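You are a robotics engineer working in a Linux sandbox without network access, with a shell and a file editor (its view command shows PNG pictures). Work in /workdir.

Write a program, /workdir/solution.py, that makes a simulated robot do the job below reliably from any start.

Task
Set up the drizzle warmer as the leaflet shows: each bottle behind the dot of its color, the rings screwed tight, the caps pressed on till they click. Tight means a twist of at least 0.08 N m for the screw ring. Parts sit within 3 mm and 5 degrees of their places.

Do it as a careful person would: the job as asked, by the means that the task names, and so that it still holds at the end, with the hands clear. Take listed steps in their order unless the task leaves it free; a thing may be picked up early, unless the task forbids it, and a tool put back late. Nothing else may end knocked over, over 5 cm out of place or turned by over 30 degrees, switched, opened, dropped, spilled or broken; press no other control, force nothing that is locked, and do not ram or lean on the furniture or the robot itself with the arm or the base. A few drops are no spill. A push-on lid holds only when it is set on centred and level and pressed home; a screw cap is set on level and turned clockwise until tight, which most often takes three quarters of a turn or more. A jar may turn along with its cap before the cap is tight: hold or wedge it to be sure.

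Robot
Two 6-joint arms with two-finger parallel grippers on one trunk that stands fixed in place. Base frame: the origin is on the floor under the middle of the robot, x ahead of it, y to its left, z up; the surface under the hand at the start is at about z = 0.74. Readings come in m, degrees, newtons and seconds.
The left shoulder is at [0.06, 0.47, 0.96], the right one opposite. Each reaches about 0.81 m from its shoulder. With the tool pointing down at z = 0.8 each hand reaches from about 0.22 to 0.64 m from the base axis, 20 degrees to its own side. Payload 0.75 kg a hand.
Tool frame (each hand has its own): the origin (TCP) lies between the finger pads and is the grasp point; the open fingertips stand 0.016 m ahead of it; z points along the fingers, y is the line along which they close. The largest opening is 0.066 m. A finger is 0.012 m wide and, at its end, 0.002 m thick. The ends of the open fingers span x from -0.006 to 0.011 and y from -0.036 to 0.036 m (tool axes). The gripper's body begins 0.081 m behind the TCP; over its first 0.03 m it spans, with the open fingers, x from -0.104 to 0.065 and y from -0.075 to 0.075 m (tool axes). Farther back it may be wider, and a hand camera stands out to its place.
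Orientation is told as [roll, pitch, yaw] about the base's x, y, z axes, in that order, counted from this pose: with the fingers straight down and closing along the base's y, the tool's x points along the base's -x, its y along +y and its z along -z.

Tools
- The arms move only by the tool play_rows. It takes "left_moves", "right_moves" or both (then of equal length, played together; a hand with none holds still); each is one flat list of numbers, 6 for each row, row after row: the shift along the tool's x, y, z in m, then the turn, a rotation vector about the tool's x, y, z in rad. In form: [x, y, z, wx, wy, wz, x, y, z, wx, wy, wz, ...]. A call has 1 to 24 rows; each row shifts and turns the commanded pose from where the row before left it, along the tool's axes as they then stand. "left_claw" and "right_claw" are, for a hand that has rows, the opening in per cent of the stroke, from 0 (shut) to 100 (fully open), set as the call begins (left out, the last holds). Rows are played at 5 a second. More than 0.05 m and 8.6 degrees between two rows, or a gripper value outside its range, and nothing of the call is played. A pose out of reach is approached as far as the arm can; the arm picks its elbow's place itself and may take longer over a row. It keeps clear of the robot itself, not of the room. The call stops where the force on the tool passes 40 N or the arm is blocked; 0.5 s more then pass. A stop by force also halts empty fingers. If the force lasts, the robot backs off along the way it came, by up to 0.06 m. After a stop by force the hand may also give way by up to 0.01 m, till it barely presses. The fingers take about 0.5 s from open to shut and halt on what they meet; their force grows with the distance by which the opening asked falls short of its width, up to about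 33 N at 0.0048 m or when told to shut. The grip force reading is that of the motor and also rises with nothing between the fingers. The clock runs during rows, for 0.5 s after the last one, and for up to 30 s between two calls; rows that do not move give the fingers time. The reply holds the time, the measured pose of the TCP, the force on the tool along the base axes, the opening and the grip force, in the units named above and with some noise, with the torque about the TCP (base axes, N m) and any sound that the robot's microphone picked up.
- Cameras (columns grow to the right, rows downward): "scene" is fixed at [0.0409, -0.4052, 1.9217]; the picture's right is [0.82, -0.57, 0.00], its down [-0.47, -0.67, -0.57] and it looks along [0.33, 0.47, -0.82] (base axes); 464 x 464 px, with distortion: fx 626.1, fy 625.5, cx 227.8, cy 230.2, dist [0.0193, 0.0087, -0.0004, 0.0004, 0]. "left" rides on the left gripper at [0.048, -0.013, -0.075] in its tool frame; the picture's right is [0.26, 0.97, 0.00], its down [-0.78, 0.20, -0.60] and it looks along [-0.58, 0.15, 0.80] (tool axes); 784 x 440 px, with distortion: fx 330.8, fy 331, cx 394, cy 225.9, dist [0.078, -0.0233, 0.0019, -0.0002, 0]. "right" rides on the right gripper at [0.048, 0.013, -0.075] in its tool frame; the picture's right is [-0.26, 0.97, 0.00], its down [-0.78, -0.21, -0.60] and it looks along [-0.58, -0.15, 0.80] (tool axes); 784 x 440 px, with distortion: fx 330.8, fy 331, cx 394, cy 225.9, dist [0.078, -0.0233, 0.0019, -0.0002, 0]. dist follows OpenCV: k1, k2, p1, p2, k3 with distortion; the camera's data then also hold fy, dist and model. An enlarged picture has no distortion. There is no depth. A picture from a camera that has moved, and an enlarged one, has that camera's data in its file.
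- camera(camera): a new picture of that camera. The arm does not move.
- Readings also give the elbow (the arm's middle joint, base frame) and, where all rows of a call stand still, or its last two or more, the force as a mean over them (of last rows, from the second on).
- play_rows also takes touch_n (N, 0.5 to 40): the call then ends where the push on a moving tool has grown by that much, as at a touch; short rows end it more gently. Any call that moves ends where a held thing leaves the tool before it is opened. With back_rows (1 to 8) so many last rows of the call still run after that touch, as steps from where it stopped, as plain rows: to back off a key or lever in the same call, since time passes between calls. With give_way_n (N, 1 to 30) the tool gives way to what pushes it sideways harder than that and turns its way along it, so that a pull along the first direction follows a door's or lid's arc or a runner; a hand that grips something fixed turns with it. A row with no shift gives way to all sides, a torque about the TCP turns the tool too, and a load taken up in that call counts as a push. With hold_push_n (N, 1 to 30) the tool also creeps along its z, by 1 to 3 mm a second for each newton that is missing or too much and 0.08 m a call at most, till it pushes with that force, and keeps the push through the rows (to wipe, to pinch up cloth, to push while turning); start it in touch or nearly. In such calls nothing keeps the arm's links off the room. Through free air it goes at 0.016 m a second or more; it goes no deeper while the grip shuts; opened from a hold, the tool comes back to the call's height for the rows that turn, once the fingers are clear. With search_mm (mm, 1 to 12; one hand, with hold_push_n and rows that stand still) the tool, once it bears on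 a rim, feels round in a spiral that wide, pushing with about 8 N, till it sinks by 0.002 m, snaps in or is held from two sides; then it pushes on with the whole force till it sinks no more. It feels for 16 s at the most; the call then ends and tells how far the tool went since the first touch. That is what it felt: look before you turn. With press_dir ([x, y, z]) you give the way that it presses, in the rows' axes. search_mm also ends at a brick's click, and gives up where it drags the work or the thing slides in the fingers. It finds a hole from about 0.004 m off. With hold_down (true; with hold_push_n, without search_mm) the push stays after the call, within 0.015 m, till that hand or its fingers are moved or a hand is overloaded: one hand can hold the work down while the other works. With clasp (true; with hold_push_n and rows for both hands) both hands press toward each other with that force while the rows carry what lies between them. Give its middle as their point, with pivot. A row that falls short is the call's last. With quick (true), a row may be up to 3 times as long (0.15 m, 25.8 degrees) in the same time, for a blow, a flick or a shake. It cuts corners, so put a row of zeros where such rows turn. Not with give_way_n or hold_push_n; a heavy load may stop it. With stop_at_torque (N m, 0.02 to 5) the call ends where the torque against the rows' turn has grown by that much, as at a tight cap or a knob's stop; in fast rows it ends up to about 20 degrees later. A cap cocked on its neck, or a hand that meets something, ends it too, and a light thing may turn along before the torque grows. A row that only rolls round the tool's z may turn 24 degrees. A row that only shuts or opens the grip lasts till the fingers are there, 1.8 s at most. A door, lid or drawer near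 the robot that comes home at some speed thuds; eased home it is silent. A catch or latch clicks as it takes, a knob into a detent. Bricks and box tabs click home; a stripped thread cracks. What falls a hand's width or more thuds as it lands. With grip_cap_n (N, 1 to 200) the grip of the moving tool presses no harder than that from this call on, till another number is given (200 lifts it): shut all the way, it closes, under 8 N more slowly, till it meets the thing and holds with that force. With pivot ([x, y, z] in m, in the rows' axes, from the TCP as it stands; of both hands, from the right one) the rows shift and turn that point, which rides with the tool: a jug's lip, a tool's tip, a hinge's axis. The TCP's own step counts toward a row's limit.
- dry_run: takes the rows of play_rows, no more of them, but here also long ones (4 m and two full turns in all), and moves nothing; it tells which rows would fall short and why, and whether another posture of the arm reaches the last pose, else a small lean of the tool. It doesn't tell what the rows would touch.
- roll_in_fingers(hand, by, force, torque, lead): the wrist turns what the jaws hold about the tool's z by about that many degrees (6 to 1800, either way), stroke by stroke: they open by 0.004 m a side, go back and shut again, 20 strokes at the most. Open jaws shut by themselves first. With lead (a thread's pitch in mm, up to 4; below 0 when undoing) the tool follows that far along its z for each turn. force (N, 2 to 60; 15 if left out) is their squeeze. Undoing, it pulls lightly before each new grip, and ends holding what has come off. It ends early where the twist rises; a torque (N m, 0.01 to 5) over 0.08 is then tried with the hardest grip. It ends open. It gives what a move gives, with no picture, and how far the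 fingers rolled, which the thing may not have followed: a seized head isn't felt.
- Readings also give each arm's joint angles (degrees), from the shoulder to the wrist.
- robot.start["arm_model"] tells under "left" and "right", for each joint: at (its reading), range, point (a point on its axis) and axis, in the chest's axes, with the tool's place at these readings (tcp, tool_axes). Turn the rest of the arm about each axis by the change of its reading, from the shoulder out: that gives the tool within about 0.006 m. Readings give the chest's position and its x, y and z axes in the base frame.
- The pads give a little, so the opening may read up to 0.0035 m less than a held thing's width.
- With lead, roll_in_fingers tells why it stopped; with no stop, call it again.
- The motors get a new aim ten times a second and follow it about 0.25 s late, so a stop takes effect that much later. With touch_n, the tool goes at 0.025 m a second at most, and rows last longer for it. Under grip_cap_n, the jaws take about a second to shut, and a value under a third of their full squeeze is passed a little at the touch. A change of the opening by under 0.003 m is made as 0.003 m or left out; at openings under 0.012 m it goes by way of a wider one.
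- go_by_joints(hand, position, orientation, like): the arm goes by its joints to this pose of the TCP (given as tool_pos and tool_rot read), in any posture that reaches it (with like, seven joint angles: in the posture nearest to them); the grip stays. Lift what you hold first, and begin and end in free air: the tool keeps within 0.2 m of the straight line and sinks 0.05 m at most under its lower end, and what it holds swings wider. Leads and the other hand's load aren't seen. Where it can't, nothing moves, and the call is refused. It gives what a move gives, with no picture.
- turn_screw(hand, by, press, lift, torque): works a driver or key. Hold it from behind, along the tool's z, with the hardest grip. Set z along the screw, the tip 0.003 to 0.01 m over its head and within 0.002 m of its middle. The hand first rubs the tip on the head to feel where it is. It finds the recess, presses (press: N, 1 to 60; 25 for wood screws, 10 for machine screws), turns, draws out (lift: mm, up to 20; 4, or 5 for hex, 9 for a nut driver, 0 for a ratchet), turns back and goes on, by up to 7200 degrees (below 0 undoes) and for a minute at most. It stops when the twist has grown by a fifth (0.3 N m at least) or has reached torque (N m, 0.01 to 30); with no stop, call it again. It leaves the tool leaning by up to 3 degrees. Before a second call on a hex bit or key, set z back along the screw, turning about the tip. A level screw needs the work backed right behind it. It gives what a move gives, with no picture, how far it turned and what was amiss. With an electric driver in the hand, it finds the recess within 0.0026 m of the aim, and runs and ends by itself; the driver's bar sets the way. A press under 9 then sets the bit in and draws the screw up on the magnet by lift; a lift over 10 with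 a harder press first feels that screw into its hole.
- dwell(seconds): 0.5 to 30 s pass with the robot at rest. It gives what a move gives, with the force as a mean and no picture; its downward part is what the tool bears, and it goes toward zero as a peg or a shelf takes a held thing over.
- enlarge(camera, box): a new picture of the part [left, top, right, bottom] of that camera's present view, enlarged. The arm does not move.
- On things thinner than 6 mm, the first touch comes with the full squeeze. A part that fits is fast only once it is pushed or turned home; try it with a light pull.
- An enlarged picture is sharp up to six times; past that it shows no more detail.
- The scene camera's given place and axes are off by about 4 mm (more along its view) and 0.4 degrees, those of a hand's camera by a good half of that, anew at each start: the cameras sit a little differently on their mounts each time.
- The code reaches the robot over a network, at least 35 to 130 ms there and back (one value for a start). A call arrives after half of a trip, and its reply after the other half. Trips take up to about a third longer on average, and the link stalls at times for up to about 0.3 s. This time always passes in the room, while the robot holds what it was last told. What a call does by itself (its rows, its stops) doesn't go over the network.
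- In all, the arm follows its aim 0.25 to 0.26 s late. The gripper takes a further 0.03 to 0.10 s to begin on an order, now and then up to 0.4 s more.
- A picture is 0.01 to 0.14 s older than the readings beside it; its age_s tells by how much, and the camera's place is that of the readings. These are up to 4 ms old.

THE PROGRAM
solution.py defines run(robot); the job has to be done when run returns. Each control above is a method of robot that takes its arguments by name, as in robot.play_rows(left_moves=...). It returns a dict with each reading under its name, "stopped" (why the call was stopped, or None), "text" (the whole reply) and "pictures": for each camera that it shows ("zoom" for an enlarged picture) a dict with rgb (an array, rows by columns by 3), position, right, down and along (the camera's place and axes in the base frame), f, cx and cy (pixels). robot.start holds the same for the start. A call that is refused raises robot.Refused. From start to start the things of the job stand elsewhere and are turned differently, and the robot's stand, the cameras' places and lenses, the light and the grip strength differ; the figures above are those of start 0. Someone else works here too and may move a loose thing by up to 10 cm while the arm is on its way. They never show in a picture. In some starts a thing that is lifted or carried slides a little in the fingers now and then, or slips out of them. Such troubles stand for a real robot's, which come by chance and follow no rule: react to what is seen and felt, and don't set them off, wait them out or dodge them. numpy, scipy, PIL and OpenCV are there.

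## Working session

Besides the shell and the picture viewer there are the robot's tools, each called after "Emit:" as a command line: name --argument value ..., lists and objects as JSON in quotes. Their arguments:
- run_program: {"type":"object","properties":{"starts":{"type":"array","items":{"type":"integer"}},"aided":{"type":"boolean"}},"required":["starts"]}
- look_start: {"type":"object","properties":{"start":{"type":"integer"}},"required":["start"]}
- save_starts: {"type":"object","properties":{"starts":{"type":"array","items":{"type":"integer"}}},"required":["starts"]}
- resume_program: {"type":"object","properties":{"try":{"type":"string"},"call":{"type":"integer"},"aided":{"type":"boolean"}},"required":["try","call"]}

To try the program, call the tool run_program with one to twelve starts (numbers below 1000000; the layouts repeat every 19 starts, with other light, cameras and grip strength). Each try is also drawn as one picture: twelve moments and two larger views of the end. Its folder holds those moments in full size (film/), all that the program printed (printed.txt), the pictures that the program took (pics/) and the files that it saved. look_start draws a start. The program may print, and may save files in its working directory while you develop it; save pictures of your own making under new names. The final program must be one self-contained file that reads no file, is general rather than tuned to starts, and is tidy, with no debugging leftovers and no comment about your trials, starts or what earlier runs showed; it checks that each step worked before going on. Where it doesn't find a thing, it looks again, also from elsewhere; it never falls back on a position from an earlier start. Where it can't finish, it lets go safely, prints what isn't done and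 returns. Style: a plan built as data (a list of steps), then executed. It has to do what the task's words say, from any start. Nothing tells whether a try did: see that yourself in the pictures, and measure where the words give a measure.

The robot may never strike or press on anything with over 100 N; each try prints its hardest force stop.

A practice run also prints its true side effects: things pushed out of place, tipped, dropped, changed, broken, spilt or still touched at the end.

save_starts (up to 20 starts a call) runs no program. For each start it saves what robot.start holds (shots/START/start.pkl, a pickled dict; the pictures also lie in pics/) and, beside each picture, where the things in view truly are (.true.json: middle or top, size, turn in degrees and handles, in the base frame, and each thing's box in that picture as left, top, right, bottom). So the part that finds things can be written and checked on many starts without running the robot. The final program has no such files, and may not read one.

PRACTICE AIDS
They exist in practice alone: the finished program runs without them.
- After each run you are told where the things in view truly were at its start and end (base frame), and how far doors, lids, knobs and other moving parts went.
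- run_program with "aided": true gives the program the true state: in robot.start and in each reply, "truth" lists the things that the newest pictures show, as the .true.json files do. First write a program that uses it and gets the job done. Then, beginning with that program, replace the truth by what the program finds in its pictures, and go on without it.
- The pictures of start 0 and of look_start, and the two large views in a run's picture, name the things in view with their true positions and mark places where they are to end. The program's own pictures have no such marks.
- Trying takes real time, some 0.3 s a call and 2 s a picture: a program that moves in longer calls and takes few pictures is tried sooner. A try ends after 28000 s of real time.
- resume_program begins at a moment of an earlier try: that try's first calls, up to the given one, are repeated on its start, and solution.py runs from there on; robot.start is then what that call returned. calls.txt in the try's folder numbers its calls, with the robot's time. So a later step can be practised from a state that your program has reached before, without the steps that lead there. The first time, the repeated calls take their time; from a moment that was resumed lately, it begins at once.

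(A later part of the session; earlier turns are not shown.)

```bash
cd /workdir && for f in runs/083_start*/log.txt; do echo $f; grep -A6 "take bottle.*lean 90" $f | grep -E "take bottle|took|opening|slipped|slid|settle left|did not" | cut -c1-130; done
```

```text
runs/083_start399/log.txt
  take bottle left [ 338.7  523.1  757.9] lean 90 pitch -60  cost 9.9 -> [ 292.5  235.0  740.0] call 479
    f25 take bottle sup 0.52 sh 0.56 d [-19.1  -1.1   0.2] [ -0.0   0.0 -16.9]
    took 34.3 off [ 0.3  0.0 -0.6]
  take bottle left [ 292.5  235.0  795.0] lean 0 pitch 0  cost 0.0 -> seat call 510
    f28 take bottle sup 0.73 sh 1.00 d [-0.1 -8.7 -0.1] [ 0.0  0.0 -1.3]
  take bottle left [ 406.7  566.5  758.0] lean 90 pitch 52  cost 8.3 -> [ 340.0   18.8  740.0] call 564
    f35 take bottle sup 0.43 sh 1.00 d [ 1.6  3.9 -0.0] [ 0.0 -0.0 -0.4]
    settle left [ -2.3   0.7 -21.3]
    opening 47.9
  take bottle left [ 292.2  602.3  757.9] lean 90 pitch 52  cost 9.0 -> [341.2  -6.2 740.0] call 608
    f36 take bottle sup 0.84 sh 0.85 d [-0.9  0.8 -0.2] [-0.0 -0.0 -1.1]
    took 22.1 off [ 0.5  0.0 -0.3]
  take bottle left [341.2  -6.2 795.0] lean 0 pitch 7  cost 0.2 -> seat call 638
    f39 take bottle sup 0.66 sh 1.00 d [-2.8 -0.2 -0.0] [ 0.0  0.0  4.5]
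  take bottle left [ 409.9  556.9  758.0] lean 90 pitch -90  cost 12.3 -> [ 386.3   22.5  758.0] call 698
    f46 take bottle sup 0.71 sh 0.93 d [-1.4  1.9 -0.2] [-0.0 -0.0  2.4]
    took 21.9 off [-0.4  0.0 -0.2]
  take bottle left [ 331.3   22.5  758.0] lean 90 pitch -52  cost 8.1 -> [ 292.5  235.0  740.0] call 726
    f48 take bottle sup 0.54 sh 0.54 d [ 0.9  1.6 -0.2] [ 0.0 -0.0  1.5]
    took 34.3 off [-1.0  0.0 -0.8]
  take bottle left [ 292.5  235.0  795.0] lean 0 pitch 0  cost 0.0 -> seat call 754
    f51 take bottle sup 0.74 sh 1.00 d [-0.4 -2.1 -0.2] [ 0.0  0.0  2.1]
runs/083_start400/log.txt
  take bottle left [ 405.8  461.9  757.9] lean 90 pitch -52  cost 9.5 -> [ 335.0  252.5  740.0] call 449
    f41 take bottle sup 0.48 sh 0.50 d [-1.8 -3.2  0.0] [ 0.0 -0.0  0.8]
    took 34.3 off [-1.3  0.0  0.9]
    settle left [-0.5 -1.4  0.5]
  take bottle left [ 311.4  473.6  758.0] lean 90 pitch 52  cost 9.8 -> [ 400.0   35.0  740.0] call 533
    f45 take bottle sup 0.79 sh 0.81 d [-0.2 -0.9 -0.3] [-0.0 -0.0  1.8]
    settle left [ 1.3 -0.7 -4.0]
    opening 35.9
  take bottle left [ 333.6  184.0  757.9] lean 90 pitch 52  cost 9.1 -> [ 340.0   45.0  740.0] call 575
    f47 take bottle sup 0.72 sh 0.81 d [-1.3 -0.7 -0.1] [-0.0 -0.0 -0.8]
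    took 21.9 off [ 0.9  0.0 -0.8]
  take bottle left [ 340.0   45.0  795.0] lean 0 pitch 7  cost 0.5 -> seat call 611
    f49 take bottle sup 0.47 sh 0.97 d [ 0.5 -2.1 -0.2] [ 0.0  0.0  0.6]
    took 22.1 off [ 0.7  0.0 -0.5]
  take bottle left [ 313.1  474.0  758.0] lean 90 pitch 52  cost 11.1 -> [ 340.0   15.0  740.0] call 711
    f59 take bottle sup 0.69 sh 1.00 d [-1.9 -1.3 -0.1] [-0.0  0.0  1.8]
    took 34.3 off [-0.1  0.0  0.1]
bottle behind dot 4: the bottle slipped out of the fingers
  take bottle left [ 311.4  475.5  758.0] lean 90 pitch 52  cost 10.9 -> [ 340.0   15.0  740.0] call 769
    f61 take bottle sup 0.65 sh 1.00 d [-0.4  3.3 -0.0] [-0.0  0.0 -2.4]
    took 34.3 off [ 0.4  0.0  0.2]
  take bottle left [ 340.0   15.0  795.0] lean 0 pitch 15  cost 1.6 -> seat call 799
    f63 take bottle sup 0.58 sh 0.76 d [-2.5 -0.4 -0.1] [ 0.0  0.0 -2.8]
    took 22.1 off [ 0.2  0.0  0.2]
runs/083_start402/log.txt
  take bottle left [ 378.5  471.9  758.0] lean 90 pitch -52  cost 8.7 -> [ 321.3  275.0  740.0] call 466
    f29 take bottle sup 0.55 sh 0.40 d [ 3.6  3.0 -0.1] [-0.0 -0.0  2.2]
    took 34.3 off [-0.9  0.0 -0.5]
  take bottle left [ 321.3  275.0  795.0] lean 0 pitch 0  cost 0.0 -> seat call 493
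    f32 take bottle sup 0.68 sh 1.00 d [-0.6 -1.6 -0.1] [ 0.0  0.0  2.0]
  take bottle left [ 310.3  468.9  758.0] lean 90 pitch 52  cost 9.3 -> [ 358.8    7.5  740.0] call 555
    f39 take bottle sup 0.60 sh 1.00 d [ 0.6  1.4 -0.0] [ 0.0 -0.0 -0.9]
    took 34.0 off [ 1.2  0.0 -0.1]
  take bottle left [ 358.8    7.5  795.0] lean 0 pitch 15  cost 1.0 -> seat call 586
    f41 take bottle sup 0.59 sh 0.80 d [-0.8 -0.4 -0.3] [ 0.0  0.0 -3.0]
    took 22.0 off [ 0.2  0.0 -0.7]
runs/083_start403/log.txt
  take bottle left [ 490.0  553.6  758.1] lean 90 pitch -60  cost 11.9 -> [ 312.5  258.8  740.0] call 506
    f36 take bottle sup 0.48 sh 0.47 d [-0.8 -1.7 -0.1] [ 0.0 -0.0  2.4]
    took 34.2 off [-0.3  0.0  0.0]
bottle behind dot 3: the bottle slipped out of the fingers
  take bottle left [ 404.0  459.6  757.7] lean 90 pitch -60  cost 10.0 -> [ 312.5  258.8  740.0] call 651
    f37 take bottle sup 0.36 sh 0.47 d [ 6.8 -1.5 -0.1] [ 0.0  0.0 -3.4]
    opening 47.9
  take bottle left [ 385.5  468.0  757.7] lean 90 pitch -52  cost 9.9 -> [ 312.5  258.8  740.0] call 740
    f39 take bottle sup 0.79 sh 0.43 d [-1.7  0.3 -0.7] [-0.0  0.0  1.1]
    took 33.8 off [ 0.4  0.0 -0.5]
  take bottle left [ 312.5  258.8  795.0] lean 0 pitch 7  cost 0.2 -> seat call 770
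    f41 take bottle sup 0.62 sh 0.94 d [-1.6 -0.5 -0.1] [ 0.0  0.0 -2.1]
    took 22.0 off [-0.8  0.0 -0.4]
  take bottle left [ 411.1  402.5  758.0] lean 90 pitch -52  cost 10.1 -> [ 312.5  258.8  740.0] call 824
    f48 take bottle sup 0.65 sh 0.88 d [-1.2  1.2 -0.4] [ 0.0 -0.0  2.1]
    took 21.6 off [-0.6  0.0 -0.6]
  take bottle left [ 312.5  258.8  795.0] lean 0 pitch 0  cost 0.0 -> seat call 858
    f50 take bottle sup 0.59 sh 1.00 d [ 0.4 -0.7 -0.2] [ 0.0  0.0 -1.3]
    took 22.0 off [ 0.1  0.0 -0.8]
runs/083_start405/log.txt
  take bottle left [ 306.5  507.9  758.0] lean 90 pitch -60  cost 10.4 -> [ 320.0  258.8  740.0] call 442
    f30 take bottle sup 0.65 sh 0.51 d [-0.2  0.5 -0.5] [ 0.0 -0.0  1.2]
    opening 0.0
bottle behind dot 2: the bottle slipped out of the fingers
  take bottle left [ 450.3  575.7  758.2] lean 90 pitch -52  cost 9.6 -> [ 320.0  258.8  740.0] call 479
    f31 take bottle sup 0.77 sh 0.47 d [-1.0 -1.9 -0.5] [-0.0 -0.0  1.3]
    took 34.1 off [-0.7  0.0 -0.1]
  take bottle left [ 320.0  258.8  795.0] lean 0 pitch 7  cost 0.3 -> seat call 514
    f33 take bottle sup 0.70 sh 0.94 d [-0.6 -0.9 -0.1] [ 0.0  0.0  0.8]
    took 22.4 off [ 0.1  0.0  0.0]
  take bottle left [ 305.9  507.6  757.9] lean 90 pitch -60  cost 10.4 -> [ 320.0  258.8  740.0] call 577
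    f40 take bottle sup 0.81 sh 0.46 d [ 1.0  3.0 -0.8] [-0.0 -0.0  1.5]
    took 34.1 off [-0.4  0.0 -0.5]
  take bottle left [ 320.0  258.8  795.0] lean 0 pitch 0  cost 0.0 -> seat call 608
    f42 take bottle sup 0.71 sh 1.00 d [-0.9 -8.1 -0.1] [ 0.0  0.0  0.7]
    took 22.4 off [ 0.4  0.0 -0.3]
runs/083_start407/log.txt
  take bottle left [ 418.0  516.5  757.8] lean 90 pitch -98  cost 13.2 -> [ 312.5   54.8  758.0] call 804
    f36 take bottle sup 0.77 sh 0.84 d [-0.7 -0.2 -0.1] [-0.0 -0.0 -0.5]
    took 34.0 off [ 0.5  0.0 -0.2]
  take bottle left [ 340.0  102.5  758.0] lean 90 pitch -45  cost 8.3 -> [ 313.7  237.5  740.0] call 831
    f38 take bottle sup 0.80 sh 0.49 d [-1.3 -1.9 -0.5] [-0.0 -0.0 -0.3]
    took 34.0 off [-1.0  0.0 -0.2]
  take bottle left [ 313.7  237.5  795.0] lean 0 pitch 0  cost 0.0 -> seat call 859
    f40 take bottle sup 0.75 sh 1.00 d [-0.6 -0.9  0.0] [ 0.0  0.0  0.9]
  take bottle left [ 283.8  517.4  757.8] lean 90 pitch 52  cost 8.6 -> [ 332.5   77.5  740.0] call 900
    f42 take bottle sup 0.76 sh 1.00 d [ 0.3 -0.1 -0.2] [-0.0  0.0  0.5]
    took 34.0 off [ 1.2  0.0 -0.1]
  take bottle left [ 332.5   77.5  795.0] lean 0 pitch 0  cost 0.0 -> seat call 933
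    f44 take bottle sup 0.73 sh 1.00 d [-3.3 -1.4  0.0] [ 0.0  0.0  0.6]
    took 22.2 off [ 0.4  0.0  0.5]
runs/083_start412/log.txt
  take bottle left [ 396.8  400.7  757.8] lean 90 pitch -60  cost 10.2 -> [ 346.2  301.2  740.0] call 493
    f31 take bottle sup 0.26 sh 0.58 d [ 1.3 -8.5  0.2] [ 0.0  0.0 -2.8]
    opening 47.7
  take bottle left [ 345.2  430.3  757.9] lean 90 pitch 52  cost 10.8 -> [443.7 -15.0 740.0] call 522
    f32 take bottle sup 0.82 sh 0.83 d [-0.1 -1.2 -0.1] [ 0.0  0.0  0.6]
    took 22.1 off [ 0.0  0.0 -0.7]
  take bottle left [443.7 -15.0 795.0] lean 0 pitch 22  cost 2.1 -> seat call 552
    f34 take bottle sup 0.79 sh 0.64 d [-0.3 -1.1 -0.1] [ 0.0  0.0 -2.1]
    took 22.7 off [-0.1  0.0 -0.1]
  take bottle left [ 416.3  390.2  757.8] lean 90 pitch 52  cost 8.9 -> [ 397.5   12.5  740.0] call 621
    f41 take bottle sup 0.79 sh 0.83 d [-0.3  0.2 -0.2] [-0.0 -0.0  0.1]
    took 22.1 off [ 0.6  0.0 -0.5]
  take bottle left [ 397.5   12.5  795.0] lean 0 pitch 7  cost 0.6 -> seat call 655
runs/083_start413/log.txt
  take bottle left [ 500.8  495.4  758.0] lean 90 pitch -60  cost 11.0 -> [ 296.2  252.5  740.0] call 458
    f40 take bottle sup 0.63 sh 0.41 d [ 3.5  3.9  0.1] [ 0.0 -0.0  3.6]
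    took 34.4 off [ 0.5  0.0 -1.6]
  take bottle left [ 296.2  252.5  795.0] lean 0 pitch 0  cost 0.0 -> seat call 497
  take bottle left [ 286.5  429.5  757.9] lean 90 pitch 90  cost 13.1 -> [ 336.1  441.2  758.0] call 545
    f44 take bottle sup 0.77 sh 0.80 d [-0.2  2.2 -0.3] [-0.0 -0.0  0.8]
    took 34.2 off [-0.2  0.0 -0.5]
  take bottle left [ 383.8  468.8  758.0] lean 90 pitch 52  cost 8.4 -> [348.8 -15.0 740.0] call 575
    f46 take bottle sup 0.75 sh 0.82 d [-2.1 -1.1 -0.1] [-0.0  0.0  0.6]
    took 21.8 off [ 2.1  0.0  0.5]
  take bottle left [348.8 -15.0 795.0] lean 0 pitch 7  cost 0.2 -> seat call 606
    f49 take bottle sup 0.55 sh 0.97 d [ 1.5  0.9 -0.3] [ 0.0  0.0 -0.2]
  take bottle left [ 307.5  298.9  757.9] lean 90 pitch 52  cost 8.3 -> [348.8  -5.0 740.0] call 671
    f56 take bottle sup 0.79 sh 0.78 d [ 0.8 -6.6 -0.1] [-0.0  0.0 -1.5]
    took 21.8 off [ 1.9  0.0  0.3]
  take bottle left [348.8  -5.0 795.0] lean 0 pitch 0  cost 0.2 -> seat call 705
    f58 take bottle sup 0.60 sh 1.00 d [-2.6  1.0 -0.1] [ 0.0  0.0 -2.3]
    took 22.1 off [ 0.2  0.0  0.1]
runs/083_start570/log.txt
  take bottle left [ 467.9  520.8  757.9] lean 90 pitch 52  cost 13.1 -> [ 340.0   20.0  740.0] call 453
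    f29 take bottle sup 0.79 sh 0.49 d [-1.1 -2.3  0.0] [ 0.0 -0.0 -0.3]
    settle left [ -3.6  -0.8 -12.4]
    opening 35.9
  take bottle left [ 454.1  578.7  757.9] lean 90 pitch 52  cost 8.7 -> [ 340.0   33.8  740.0] call 492
    f31 take bottle sup 0.56 sh 0.85 d [-3.9  1.7 -0.1] [ 0.0  0.0  0.1]
    opening 0.0
bottle behind dot 3: the fingers did not close on the bottle
  take bottle left [ 436.5  517.8  757.9] lean 90 pitch 52  cost 11.3 -> [ 338.8   52.5  740.0] call 534
    f33 take bottle sup 0.58 sh 1.00 d [ 0.4  1.6 -0.3] [-0.0  0.0  1.0]
    took 34.0 off [ 0.1  0.0 -0.7]
  take bottle left [ 477.1  572.4  757.9] lean 90 pitch 52  cost 9.0 -> [ 338.8   48.8  740.0] call 645
    f40 take bottle sup 0.63 sh 1.00 d [-0.9 -0.0  0.2] [-0.0 -0.0 -2.5]
    took 34.3 off [ 0.7  0.0 -0.0]
  take bottle left [ 338.8   48.8  795.0] lean 0 pitch 0  cost 0.0 -> seat call 680
    f42 take bottle sup 0.60 sh 1.00 d [-0.7  0.2 -0.1] [ 0.0  0.0 -2.2]
    took 22.1 off [-0.1  0.0 -0.7]
  take bottle left [353.7 -14.1 757.7] lean 90 pitch -52  cost 8.1 -> [ 305.0  238.8  740.0] call 743
    f49 take bottle sup 0.76 sh 0.53 d [ 0.0  0.0 -0.1] [-0.0 -0.0 -0.1]
    took 34.0 off [ 1.2  0.0 -0.1]
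bottle behind dot 1: the bottle slipped out of the fingers
  take bottle left [346.3 -19.1 757.9] lean 90 pitch -52  cost 8.1 -> [ 305.0  238.8  740.0] call 828
    f52 take bottle sup 0.77 sh 0.50 d [ 0.9  1.5 -0.4] [-0.0 -0.0  1.3]
    settle left [ 1.2 -1.6  2.9]
    opening 48.1
bottle behind dot 1: the fingers did not get down beside the bottle
  take bottle right [384.6 -19.6 758.1] lean 90 pitch 98  cost 12.6 -> [317.5 -73.9 758.0] call 894
    f53 take bottle sup 0.62 sh 0.63 d [-1.6  0.2 -0.3] [ 0.0  0.0  0.0]
    took 34.3 off [ 0.2  0.0 -0.8]
  take bottle left [345.0 -26.2 758.0] lean 90 pitch -52  cost 8.2 -> [ 330.0  296.2  740.0] call 924
    f56 take bottle sup 0.40 sh 1.00 d [-1.0 -0.4 -0.1] [-0.0 -0.0  0.1]
    opening 0.0
bottle behind dot 1: the fingers did not close on the bottle
runs/083_start572/log.txt
  take bottle left [ 446.4  358.0  757.9] lean 90 pitch -52  cost 13.2 -> [ 340.0  261.2  740.0] call 455
    f28 take bottle sup 0.79 sh 0.44 d [ 2.5 -0.8 -0.4] [ 0.0 -0.0 -1.6]
    took 34.0 off [-0.6  0.0  0.9]
  take bottle left [ 340.0  261.2  795.0] lean 0 pitch 22  cost 2.3 -> seat call 485
    f31 take bottle sup 0.74 sh 0.52 d [-0.6 -1.5 -0.0] [ 0.0  0.0  0.3]
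runs/083_start585/log.txt
  take bottle left [ 522.8  396.9  757.9] lean 90 pitch 90  cost 13.3 -> [ 347.5  413.9  758.0] call 491
    f29 take bottle sup 0.91 sh 0.78 d [ 2.1 -1.8 -0.3] [ 0.0 -0.0  2.4]
    took 34.3 off [ 0.1  0.0 -0.7]
  take bottle left [ 375.0  366.3  758.0] lean 90 pitch 52  cost 9.0 -> [ 435.0   13.8  740.0] call 522
    f31 take bottle sup 0.79 sh 0.81 d [-2.5  1.9 -0.1] [ 0.0  0.0  0.6]
    took 21.9 off [ 1.7  0.0  0.6]
  take bottle left [ 435.0   13.8  795.0] lean 0 pitch 15  cost 0.9 -> seat call 556
    f34 take bottle sup 0.79 sh 0.84 d [ 1.9 -1.2 -0.0] [ 0.0  0.0 -1.6]
  take bottle left [ 553.2  490.4  757.8] lean 90 pitch 90  cost 13.5 -> [ 402.5  272.7  758.0] call 610
    f41 take bottle sup 0.91 sh 0.79 d [-0.2  0.3  0.1] [-0.0  0.0 -1.2]
    took 34.3 off [ 0.4  0.0 -0.2]
  take bottle left [ 375.0  225.0  758.0] lean 90 pitch -38  cost 9.1 -> seat call 637
    f43 take bottle sup 0.71 sh 0.75 d [ 2.0  0.7 -0.6] [ 0.0  0.0 -0.2]
    took 21.9 off [-0.6  0.0 -0.6]
runs/083_start588/log.txt
  take bottle left [ 481.0  461.4  757.7] lean 90 pitch 98  cost 13.6 -> [ 320.0  331.3  758.0] call 400
    f29 take bottle sup 0.74 sh 0.64 d [-0.2  1.0 -0.2] [ 0.0  0.0 -0.4]
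    took 34.0 off [ 0.2  0.0 -0.3]
  take bottle left [ 320.0  276.2  758.0] lean 90 pitch 52  cost 8.5 -> [ 397.5   72.5  740.0] call 428
    f31 take bottle sup 0.68 sh 0.84 d [ 0.4  0.1  0.1] [ 0.0  0.0 -0.6]
    took 21.7 off [ 1.0  0.0  0.1]
  take bottle left [ 397.5   72.5  795.0] lean 0 pitch 7  cost 0.2 -> seat call 459
    f34 take bottle sup 0.73 sh 0.97 d [ 1.2  1.9  0.1] [ 0.0  0.0  2.1]
```

```bash
cd /workdir && cat exp/t_572b.py; cat exp/t_lying.py; grep -n "long" src/26*.py; ls runs/083_start570/pics | head -100 | tr '\n' ' '; ls runs/083_*/inspect*; cat src/25*.py
```

```text
exec(open('/workdir/exp/dev.py').read())
import json
def view(run,name):
    d=json.load(open(f'{run}/pics/{name}.json'));v=View.__new__(View)
    v.rgb=np.ascontiguousarray(cv2.imread(f'{run}/pics/{name}.png')[...,::-1]);v.size=np.array(v.rgb.shape[1::-1]);v.focal=np.array([d['f'],d.get('fy',d['f'])]);v.centre=np.array([d['cx'],d['cy']]);v.bend=np.array(d.get('dist',np.zeros(5)),float)
    v.arm=None;v.cache={};v.opening=.066;v.pose=frame(d['position'],np.array([d[k] for k in('right','down','along')]).T);v.tool=frame((5,5,5));return v
v=view('runs/079_start572','2039_zoom');ims=[]
def at(px,z):
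    r=v.rays([px])[0];return v.eye+r*(z-v.eye[2])/r[2]
z=TABLE+BOTTLE_SEAT+RING_SEAT
for px in((328,140),(55,15)):
    p=at(px,z+.014);f=Fit(RING,flat(p[0],p[1],z),[v],freedoms((3,3,.1)));print(f.pose[:3,3]/MM,f.support);ims+=draw(f,False)
sheet(ims,1600)
import os,sys,time
os.chdir('/workdir/tmp')
exec(open('/workdir/exp/dev.py').read())
P=print
exec(open('/workdir/exp/x_dbg.py').read())
class R: start={};n=0
D.robot=R
folder,call=sys.argv[1],int(sys.argv[2])
job=restore(R,f'/workdir/runs/{folder}/state_{call}.pkl',int(folder.split('start')[1]));w=job.world
slot=int(sys.argv[3]);b=next(b for b in w.all('bottle') if b.slot==slot);P(b.middle,w.wall)
for spot in eval(sys.argv[4]):
  for yaw in range(0,360,45):
    b.pose=flat(*spot,TABLE,yaw*DEG)@KINDS['bottle'].rests[1];t=time.time();s=''
    for hop in range(4):
        m=w.best_move([b],job.bottle_seat(slot),.06)
        s+=' | %s w%.0f p%.0f c%.1f'%(m.arm.side[0],m.hold.grip.width/MM,m.hold.pitch/DEG,m.cost)
        if m.station is None or not np.isfinite(m.cost): break
        b.pose=m.station;s+=' ->%.2f %.2f lean%.0f tgt%.0f'%(*b.middle[:2],lean_of(b.pose)/DEG,lean_of(m.target)/DEG)
    P(spot,yaw,s,'%.1fs'%(time.time()-t))
89:        self.long = self.radius > 0.1
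122:        along = unit(view.project(points + 1e-4 * tangents @ pose[:3, :3].T) - spots)
123:        normals = np.c_[-along[:, 1], along[:, 0]]
135:        self.crosswise = shape.long & (abs(outward[shown, 0]) > 0.9)
143:        """Distance along each normal to the best edge near the sample, and that edge's clearness."""
145:        along = self.normals[:, ::-1] * [-1, 1]
148:        lines = np.mean([cv2.remap(colours, grid + (k * along[:, None]).astype(np.float32), None,
217:    """A shape fitted to views, starting from `pose` and free along the 1-sigma twists in `freedom`.
219:    `support` is the share of the shown outline that lies on edges; a long shape's ends have to agree too.
257:    """Twists along and about `axes` (mm, degrees); `lever` leads from the turns' centre to the origin."""
000_left.json 000_left.png 000_right.json 000_right.png 000_scene.json 000_scene.png 008_left.json 008_left.png 012_left.json 012_left.png 015_left.json 015_left.png 019_left.json 019_left.png 022_left.json 022_left.png 026_left.json 026_left.png 029_left.json 029_left.png 033_left.json 033_left.png 036_left.json 036_left.png 040_left.json 040_left.png 043_left.json 043_left.png 047_left.json 047_left.png 050_left.json 050_left.png 054_left.json 054_left.png 061_right.json 061_right.png 065_right.json 065_right.png 068_right.json 068_right.png 072_right.json 072_right.png 075_right.json 075_right.png 079_right.json 079_right.png 082_right.json 082_right.png 086_right.json 086_right.png 092_zoom.json 092_zoom.png 098_zoom.json 098_zoom.png 104_zoom.json 104_zoom.png 110_zoom.json 110_zoom.png 118_zoom.json 118_zoom.png 123_zoom.json 123_zoom.png 128_zoom.json 128_zoom.png 133_zoom.json 133_zoom.png 138_zoom.json 138_zoom.png 143_zoom.json 143_zoom.png 148_zoom.json 148_zoom.png 153_zoom.json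 153_zoom.png 160_left.json 160_left.png 176_left.json 176_left.png 196_left.json 196_left.png 201_left.json 201_left.png 208_left.json 208_left.png 224_left.json 224_left.png 242_left.json 242_left.png 247_left.json 247_left.png 254_zoom.json 254_zoom.png 273_zoom.json 273_zoom.png 279_zoom.json 279_zoom.png 284_zoom.json 284_zoom.png 289_zoom.json 289_zoom.png runs/083_start403/inspect_587.pkl
runs/083_start407/inspect_114.pkl
runs/083_start407/inspect_161.pkl
runs/083_start407/inspect_181.pkl
runs/083_start407/inspect_273.pkl
runs/083_start407/inspect_295.pkl
runs/083_start407/inspect_315.pkl
runs/083_start570/inspect_599.pkl
# ---------------------------------------------------------------------------------------------
# Pictures
# ---------------------------------------------------------------------------------------------

class View:
    """A picture with its lens and the calibrated pose of its camera."""

    def __init__(self, picture, arm):
        self.rgb = np.ascontiguousarray(picture["rgb"], np.uint8)
        self.size = np.array(self.rgb.shape[1::-1])
        self.focal = np.array([picture["f"], picture.get("fy", picture["f"])])
        self.centre = np.array([picture["cx"], picture["cy"]])
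        self.bend = np.array(picture.get("dist", np.zeros(5)), float)
        self.arm, self.cache = arm, {}
        self.joints, self.opening = arm.q.copy(), arm.opening
        self.pose, self.tool = arm.camera_pose(arm.q, arm.errors), arm.here

    @property
    def eye(self):
        return self.pose[:3, 3]

    def pixels(self, local):
        """Pixels of points given in the camera's frame."""
        spot = local[..., :2] / np.maximum(local[..., 2:], 0.005)
        x, y = spot[..., 0], spot[..., 1]
        k1, k2, p1, p2, _ = self.bend
        square = np.minimum(x * x + y * y, 2.2)
        skew = np.stack([2 * p1 * x * y + p2 * (square + 2 * x * x),
                         p1 * (square + 2 * y * y) + 2 * p2 * x * y], -1)
        return (spot * (1 + k1 * square + k2 * square ** 2)[..., None] + skew) * self.focal + self.centre

    def project(self, points):
        return self.pixels((np.asarray(points) - self.eye) @ self.pose[:3, :3])

    def normalised(self, pixels):
        lens = np.array([[self.focal[0], 0, self.centre[0]], [0, self.focal[1], self.centre[1]], [0, 0, 1]])
        spots = np.asarray(pixels, float).reshape(-1, 1, 2)
        return cv2.undistortPointsIter(spots, lens, self.bend, None, None, (3, 20, 1e-8))[:, 0]

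    def rays(self, pixels):
        spots = self.normalised(pixels)
        return unit(np.c_[spots, np.ones(len(spots))]) @ self.pose[:3, :3].T

    def scale(self, point):
        """Pixels per metre at a point."""
        return self.focal[0] / max((point - self.eye) @ self.pose[:3, 2], 0.02)

    def shows(self, points, border=0):
        spots = self.project(points)
        ahead = (np.asarray(points) - self.eye) @ self.pose[:3, 2] > 0.02
        return ahead & np.all((spots > border) & (spots < self.size - 1 - border), axis=-1)

    def behind_fingers(self, points, margin=0.8 * MM):
        """Whether a finger of the camera's own hand stands between points and the lens."""
        hidden = np.zeros(len(points), bool)
        for side, planes in itertools.product((1, -1), FINGER_PLANES):
            ends = apply(inverse(self.tool), np.vstack([self.eye, points])) * [1, side, 1] - Y * self.opening / 2
            heights = ends @ planes[:, :3].T + planes[:, 3] - margin
            rise = heights[1:] - heights[0]
            crossing = -heights[0] / np.where(abs(rise) < 1e-9, 1e-9, rise)
            enters = np.where(rise < 0, crossing, 0).max(1)
            leaves = np.where(rise >= 0, crossing, 1).min(1)
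            hidden |= np.maximum(enters, 0) < np.minimum(leaves, 1)
        return hidden

    @property
    def fingers(self):
        """Mask of the pixels that the camera's own fingers cover, or nearly."""
        if "fingers" not in self.cache:
            grid = np.stack(np.meshgrid(*(np.arange(2, n, 4) for n in self.size)), -1)
            hidden = self.behind_fingers(self.eye + self.rays(grid), 2.5 * MM).reshape(grid.shape[:2])
            self.cache["fingers"] = cv2.resize(hidden.astype(np.uint8), tuple(self.size), interpolation=0) > 0
        return self.cache["fingers"]

    @property
    def colours(self):
        """The logarithm of the slightly smoothed picture."""
        if "colours" not in self.cache:
            self.cache["colours"] = np.log(cv2.GaussianBlur(self.rgb.astype(np.float32), (0, 0), 0.8) + 12)
        return self.cache["colours"]

    def colours_at(self, points):
        u, v = np.clip(np.rint(self.project(points)), 0, self.size - 1).astype(int).T
        return self.colours[v, u]

    @property
    def faint(self):
        """Contrast per pixel at which an edge begins to stand out of this picture's grain."""
        if "faint" not in self.cache:
            smooth = np.log(cv2.GaussianBlur(self.rgb.astype(np.float32), (0, 0), 1.0) + 20)
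            grain = np.linalg.norm(np.diff(smooth[::3], axis=1), axis=2)
            self.cache["faint"] = 0.008 + 1.5 * float(np.percentile(grain, 35))
        return self.cache["faint"]
```

```bash
cd /workdir && for f in runs/083_start*/log.txt; do echo $f; grep -E "^== |find bottle|inspect bottle|TOPPLED" $f | grep -B1 -A1 "find bottle" | grep -v "^--" | cut -c1-110; done | head -150
```

```text
runs/083_start399/log.txt
== 7 bottle behind dot 3 call 322 t 414 cpu 111 mem 215
    find bottle [(0.4, 90)]
    find bottle []
    find bottle [(0.47, 90)]
  inspect bottle [ 334.8  451.5  795.0] True [ 338.7  523.1  757.9] lean 90
== 8 bottle behind dot 4 call 381 t 504 cpu 124 mem 273
    find bottle [(0.47, 90)]
    find bottle [(0.41, 90)]
    find bottle []
  inspect bottle [ 412.6  550.2  795.0] True [ 406.7  566.5  758.0] lean 90
== 6 bottle behind dot 2 call 439 t 605 cpu 145 mem 286
    find bottle [(0.51, 90)]
    find bottle [(0.51, 90)]
  inspect bottle [ 328.5  564.1  795.9] True [ 292.2  602.3  757.9] lean 90
== 8 bottle behind dot 4 call 587 t 792 cpu 161 mem 231
    find bottle [(0.49, 90)]
  inspect bottle [ 408.2  570.1  758.0] True [ 409.9  556.9  758.0] lean 90
runs/083_start400/log.txt
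== 8 bottle behind dot 4 call 350 t 468 cpu 146 mem 215
    find bottle [(0.42, 90)]
    find bottle []
    find bottle [(0.34, 90)]
    find bottle []
  inspect bottle [ 407.4  442.7  795.0] True [ 405.8  461.9  757.9] lean 90
== 7 bottle behind dot 3 call 409 t 569 cpu 169 mem 263
    find bottle [(0.39, 90)]
    find bottle []
    find bottle [(0.38, 90)]
    find bottle []
  inspect bottle [ 274.1  469.7  795.0] True [ 311.4  473.6  758.0] lean 90
== 8 bottle behind dot 4 call 494 t 699 cpu 196 mem 253
    find bottle [(0.52, 90)]
    find bottle [(0.45, 90)]
  inspect bottle [ 335.0  252.5  795.0] True [ 333.6  184.0  757.9] lean 90
== 7 bottle behind dot 3 call 554 t 781 cpu 204 mem 265
    find bottle [(0.35, 90)]
    find bottle []
  inspect bottle [ 311.3  474.4  757.7] True [ 313.1  474.0  758.0] lean 90
== 8 bottle behind dot 4 call 729 t 1009 cpu 232 mem 239
    find bottle [(0.51, 90)]
    find bottle [(0.4, 90)]
    find bottle []
  inspect bottle [ 312.0  476.5  795.0] True [ 311.4  475.5  758.0] lean 90
runs/083_start402/log.txt
== 7 bottle behind dot 3 call 310 t 413 cpu 168 mem 212
    find bottle [(0.44, 90)]
    find bottle [(0.39, 90)]
    find bottle []
  inspect bottle [ 366.6  435.4  795.0] True [ 378.5  471.9  758.0] lean 90
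== 6 bottle behind dot 2 call 428 t 593 cpu 203 mem 224
    find bottle [(0.43, 90)]
    find bottle []
    find bottle [(0.47, 90)]
  inspect bottle [ 309.2  497.6  795.0] True [ 310.3  468.9  758.0] lean 90
runs/083_start403/log.txt
== 8 bottle behind dot 4 call 408 t 507 cpu 133 mem 219
    find bottle [(0.51, 90)]
    find bottle [(0.5, 90)]
  inspect bottle [ 481.0  549.4  795.0] True [ 490.0  553.6  758.1] lean 90
== 7 bottle behind dot 3 call 466 t 592 cpu 143 mem 258
    find bottle [(0.45, 90)]
    find bottle [(0.55, 90)]
  inspect bottle [ 412.0  486.0  795.0] True [ 404.0  459.6  757.7] lean 90
== 8 bottle behind dot 4 call 527 t 687 cpu 161 mem 261
    find bottle [(0.46, 90)]
    find bottle [(0.46, 90)]
    find bottle [(0.46, 90)]
  inspect bottle [ 458.3  414.4  795.0] False [ 458.3  414.4  924.2] lean 64
    find bottle [(0.55, 90), (0.38, 90), (0.35, 90)]
    find bottle [(0.41, 90)]
    find bottle [(0.38, 0)]
    find bottle [(0.45, 90)]
  inspect bottle [ 412.2  399.4  757.9] True [ 434.1  410.8  758.0] lean 90
== 7 bottle behind dot 3 call 659 t 946 cpu 246 mem 290
    find bottle [(0.41, 90)]
    find bottle []
    find bottle [(0.45, 90)]
    find bottle [(0.52, 90)]
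  inspect bottle [ 404.0  459.6  757.7] True [ 385.5  468.0  757.7] lean 90
== 8 bottle behind dot 4 call 721 t 1064 cpu 276 mem 287
    find bottle [(0.48, 90)]
  inspect bottle [ 434.1  410.8  758.0] True [ 411.1  402.5  758.0] lean 90
runs/083_start405/log.txt
== 7 bottle behind dot 3 call 288 t 346 cpu 85 mem 211
    find bottle [(0.48, 90)]
    find bottle [(0.43, 90)]
    find bottle []
  inspect bottle [ 320.1  491.5  795.0] True [ 306.5  507.9  758.0] lean 90
== 6 bottle behind dot 2 call 404 t 508 cpu 111 mem 210
    find bottle [(0.52, 90)]
    find bottle [(0.57, 90)]
  inspect bottle [ 411.9  576.8  795.0] True [ 450.3  575.7  758.2] lean 90
== 8 bottle behind dot 4 call 458 t 583 cpu 122 mem 274
    find bottle [(0.47, 90)]
  inspect bottle [ 306.2  508.1  781.0] True [ 305.9  507.6  757.9] lean 90
runs/083_start407/log.txt
== 6 bottle behind dot 2 call 533 t 769 cpu 232 mem 297
    find bottle [(0.43, 90)]
    find bottle [(0.33, 90)]
    find bottle [(0.54, 90)]
  inspect bottle [ 394.0  508.1  795.0] True [ 418.0  516.5  757.8] lean 90
== 7 bottle behind dot 3 call 591 t 880 cpu 263 mem 325
    find bottle [(0.65, 90)]
    find bottle [(0.65, 90)]
  inspect bottle [ 271.2  482.6  795.0] True [ 283.8  517.4  757.8] lean 90
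== 6 bottle behind dot 2 call 879 t 1215 cpu 286 mem 263
    find bottle [(0.4, 0)]
    find bottle []
  inspect bottle [ 313.4  235.4  795.0] True [ 312.9  235.2  795.0] lean 0
== 5 bottle behind dot 1 call 995 t 1366 cpu 308 mem 223
    find bottle [(0.55, 0)]
  inspect bottle [ 484.9  594.1  795.0] True [ 469.9  595.8  795.1] lean 0
runs/083_start412/log.txt
== 7 bottle behind dot 3 call 326 t 393 cpu 79 mem 210
    find bottle [(0.45, 90)]
    find bottle [(0.47, 90)]
  inspect bottle [ 402.6  366.9  795.0] True [ 396.8  400.7  757.8] lean 90
== 6 bottle behind dot 2 call 454 t 556 cpu 94 mem 250
    find bottle [(0.43, 90)]
    find bottle []
    find bottle [(0.62, 90)]
  inspect bottle [ 378.7  402.0  797.4] True [ 345.2  430.3  757.9] lean 90
== 8 bottle behind dot 4 call 501 t 635 cpu 117 mem 287
    find bottle [(0.49, 90)]
  inspect bottle [ 396.8  400.7  757.8] True [ 416.3  390.2  757.8] lean 90
== 6 bottle behind dot 2 call 675 t 833 cpu 129 mem 265
    find bottle [(0.43, 0)]
    find bottle []
  inspect bottle [ 398.7   10.7  795.0] True [ 385.6    4.8  795.0] lean 0
runs/083_start413/log.txt
== 8 bottle behind dot 4 call 359 t 471 cpu 98 mem 210
    find bottle [(0.36, 90)]
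    find bottle []
    find bottle [(0.35, 90)]
    find bottle []
  inspect bottle [ 512.1  484.1  795.0] True [ 500.8  495.4  758.0] lean 90
== 7 bottle behind dot 3 call 418 t 579 cpu 132 mem 277
    find bottle [(0.55, 90)]
    find bottle [(0.42, 90)]
    find bottle []
  inspect bottle [ 287.0  465.5  795.0] True [ 286.5  429.5  757.9] lean 90
== 8 bottle behind dot 4 call 504 t 701 cpu 152 mem 282
    find bottle [(0.45, 90)]
    find bottle [(0.42, 90)]
    find bottle []
  inspect bottle [ 296.2  252.5  795.0] True [ 307.5  298.9  757.9] lean 90
runs/083_start570/log.txt
== 6 bottle behind dot 2 call 237 t 326 cpu 144 mem 283
    find bottle [(0.37, 90)]
```

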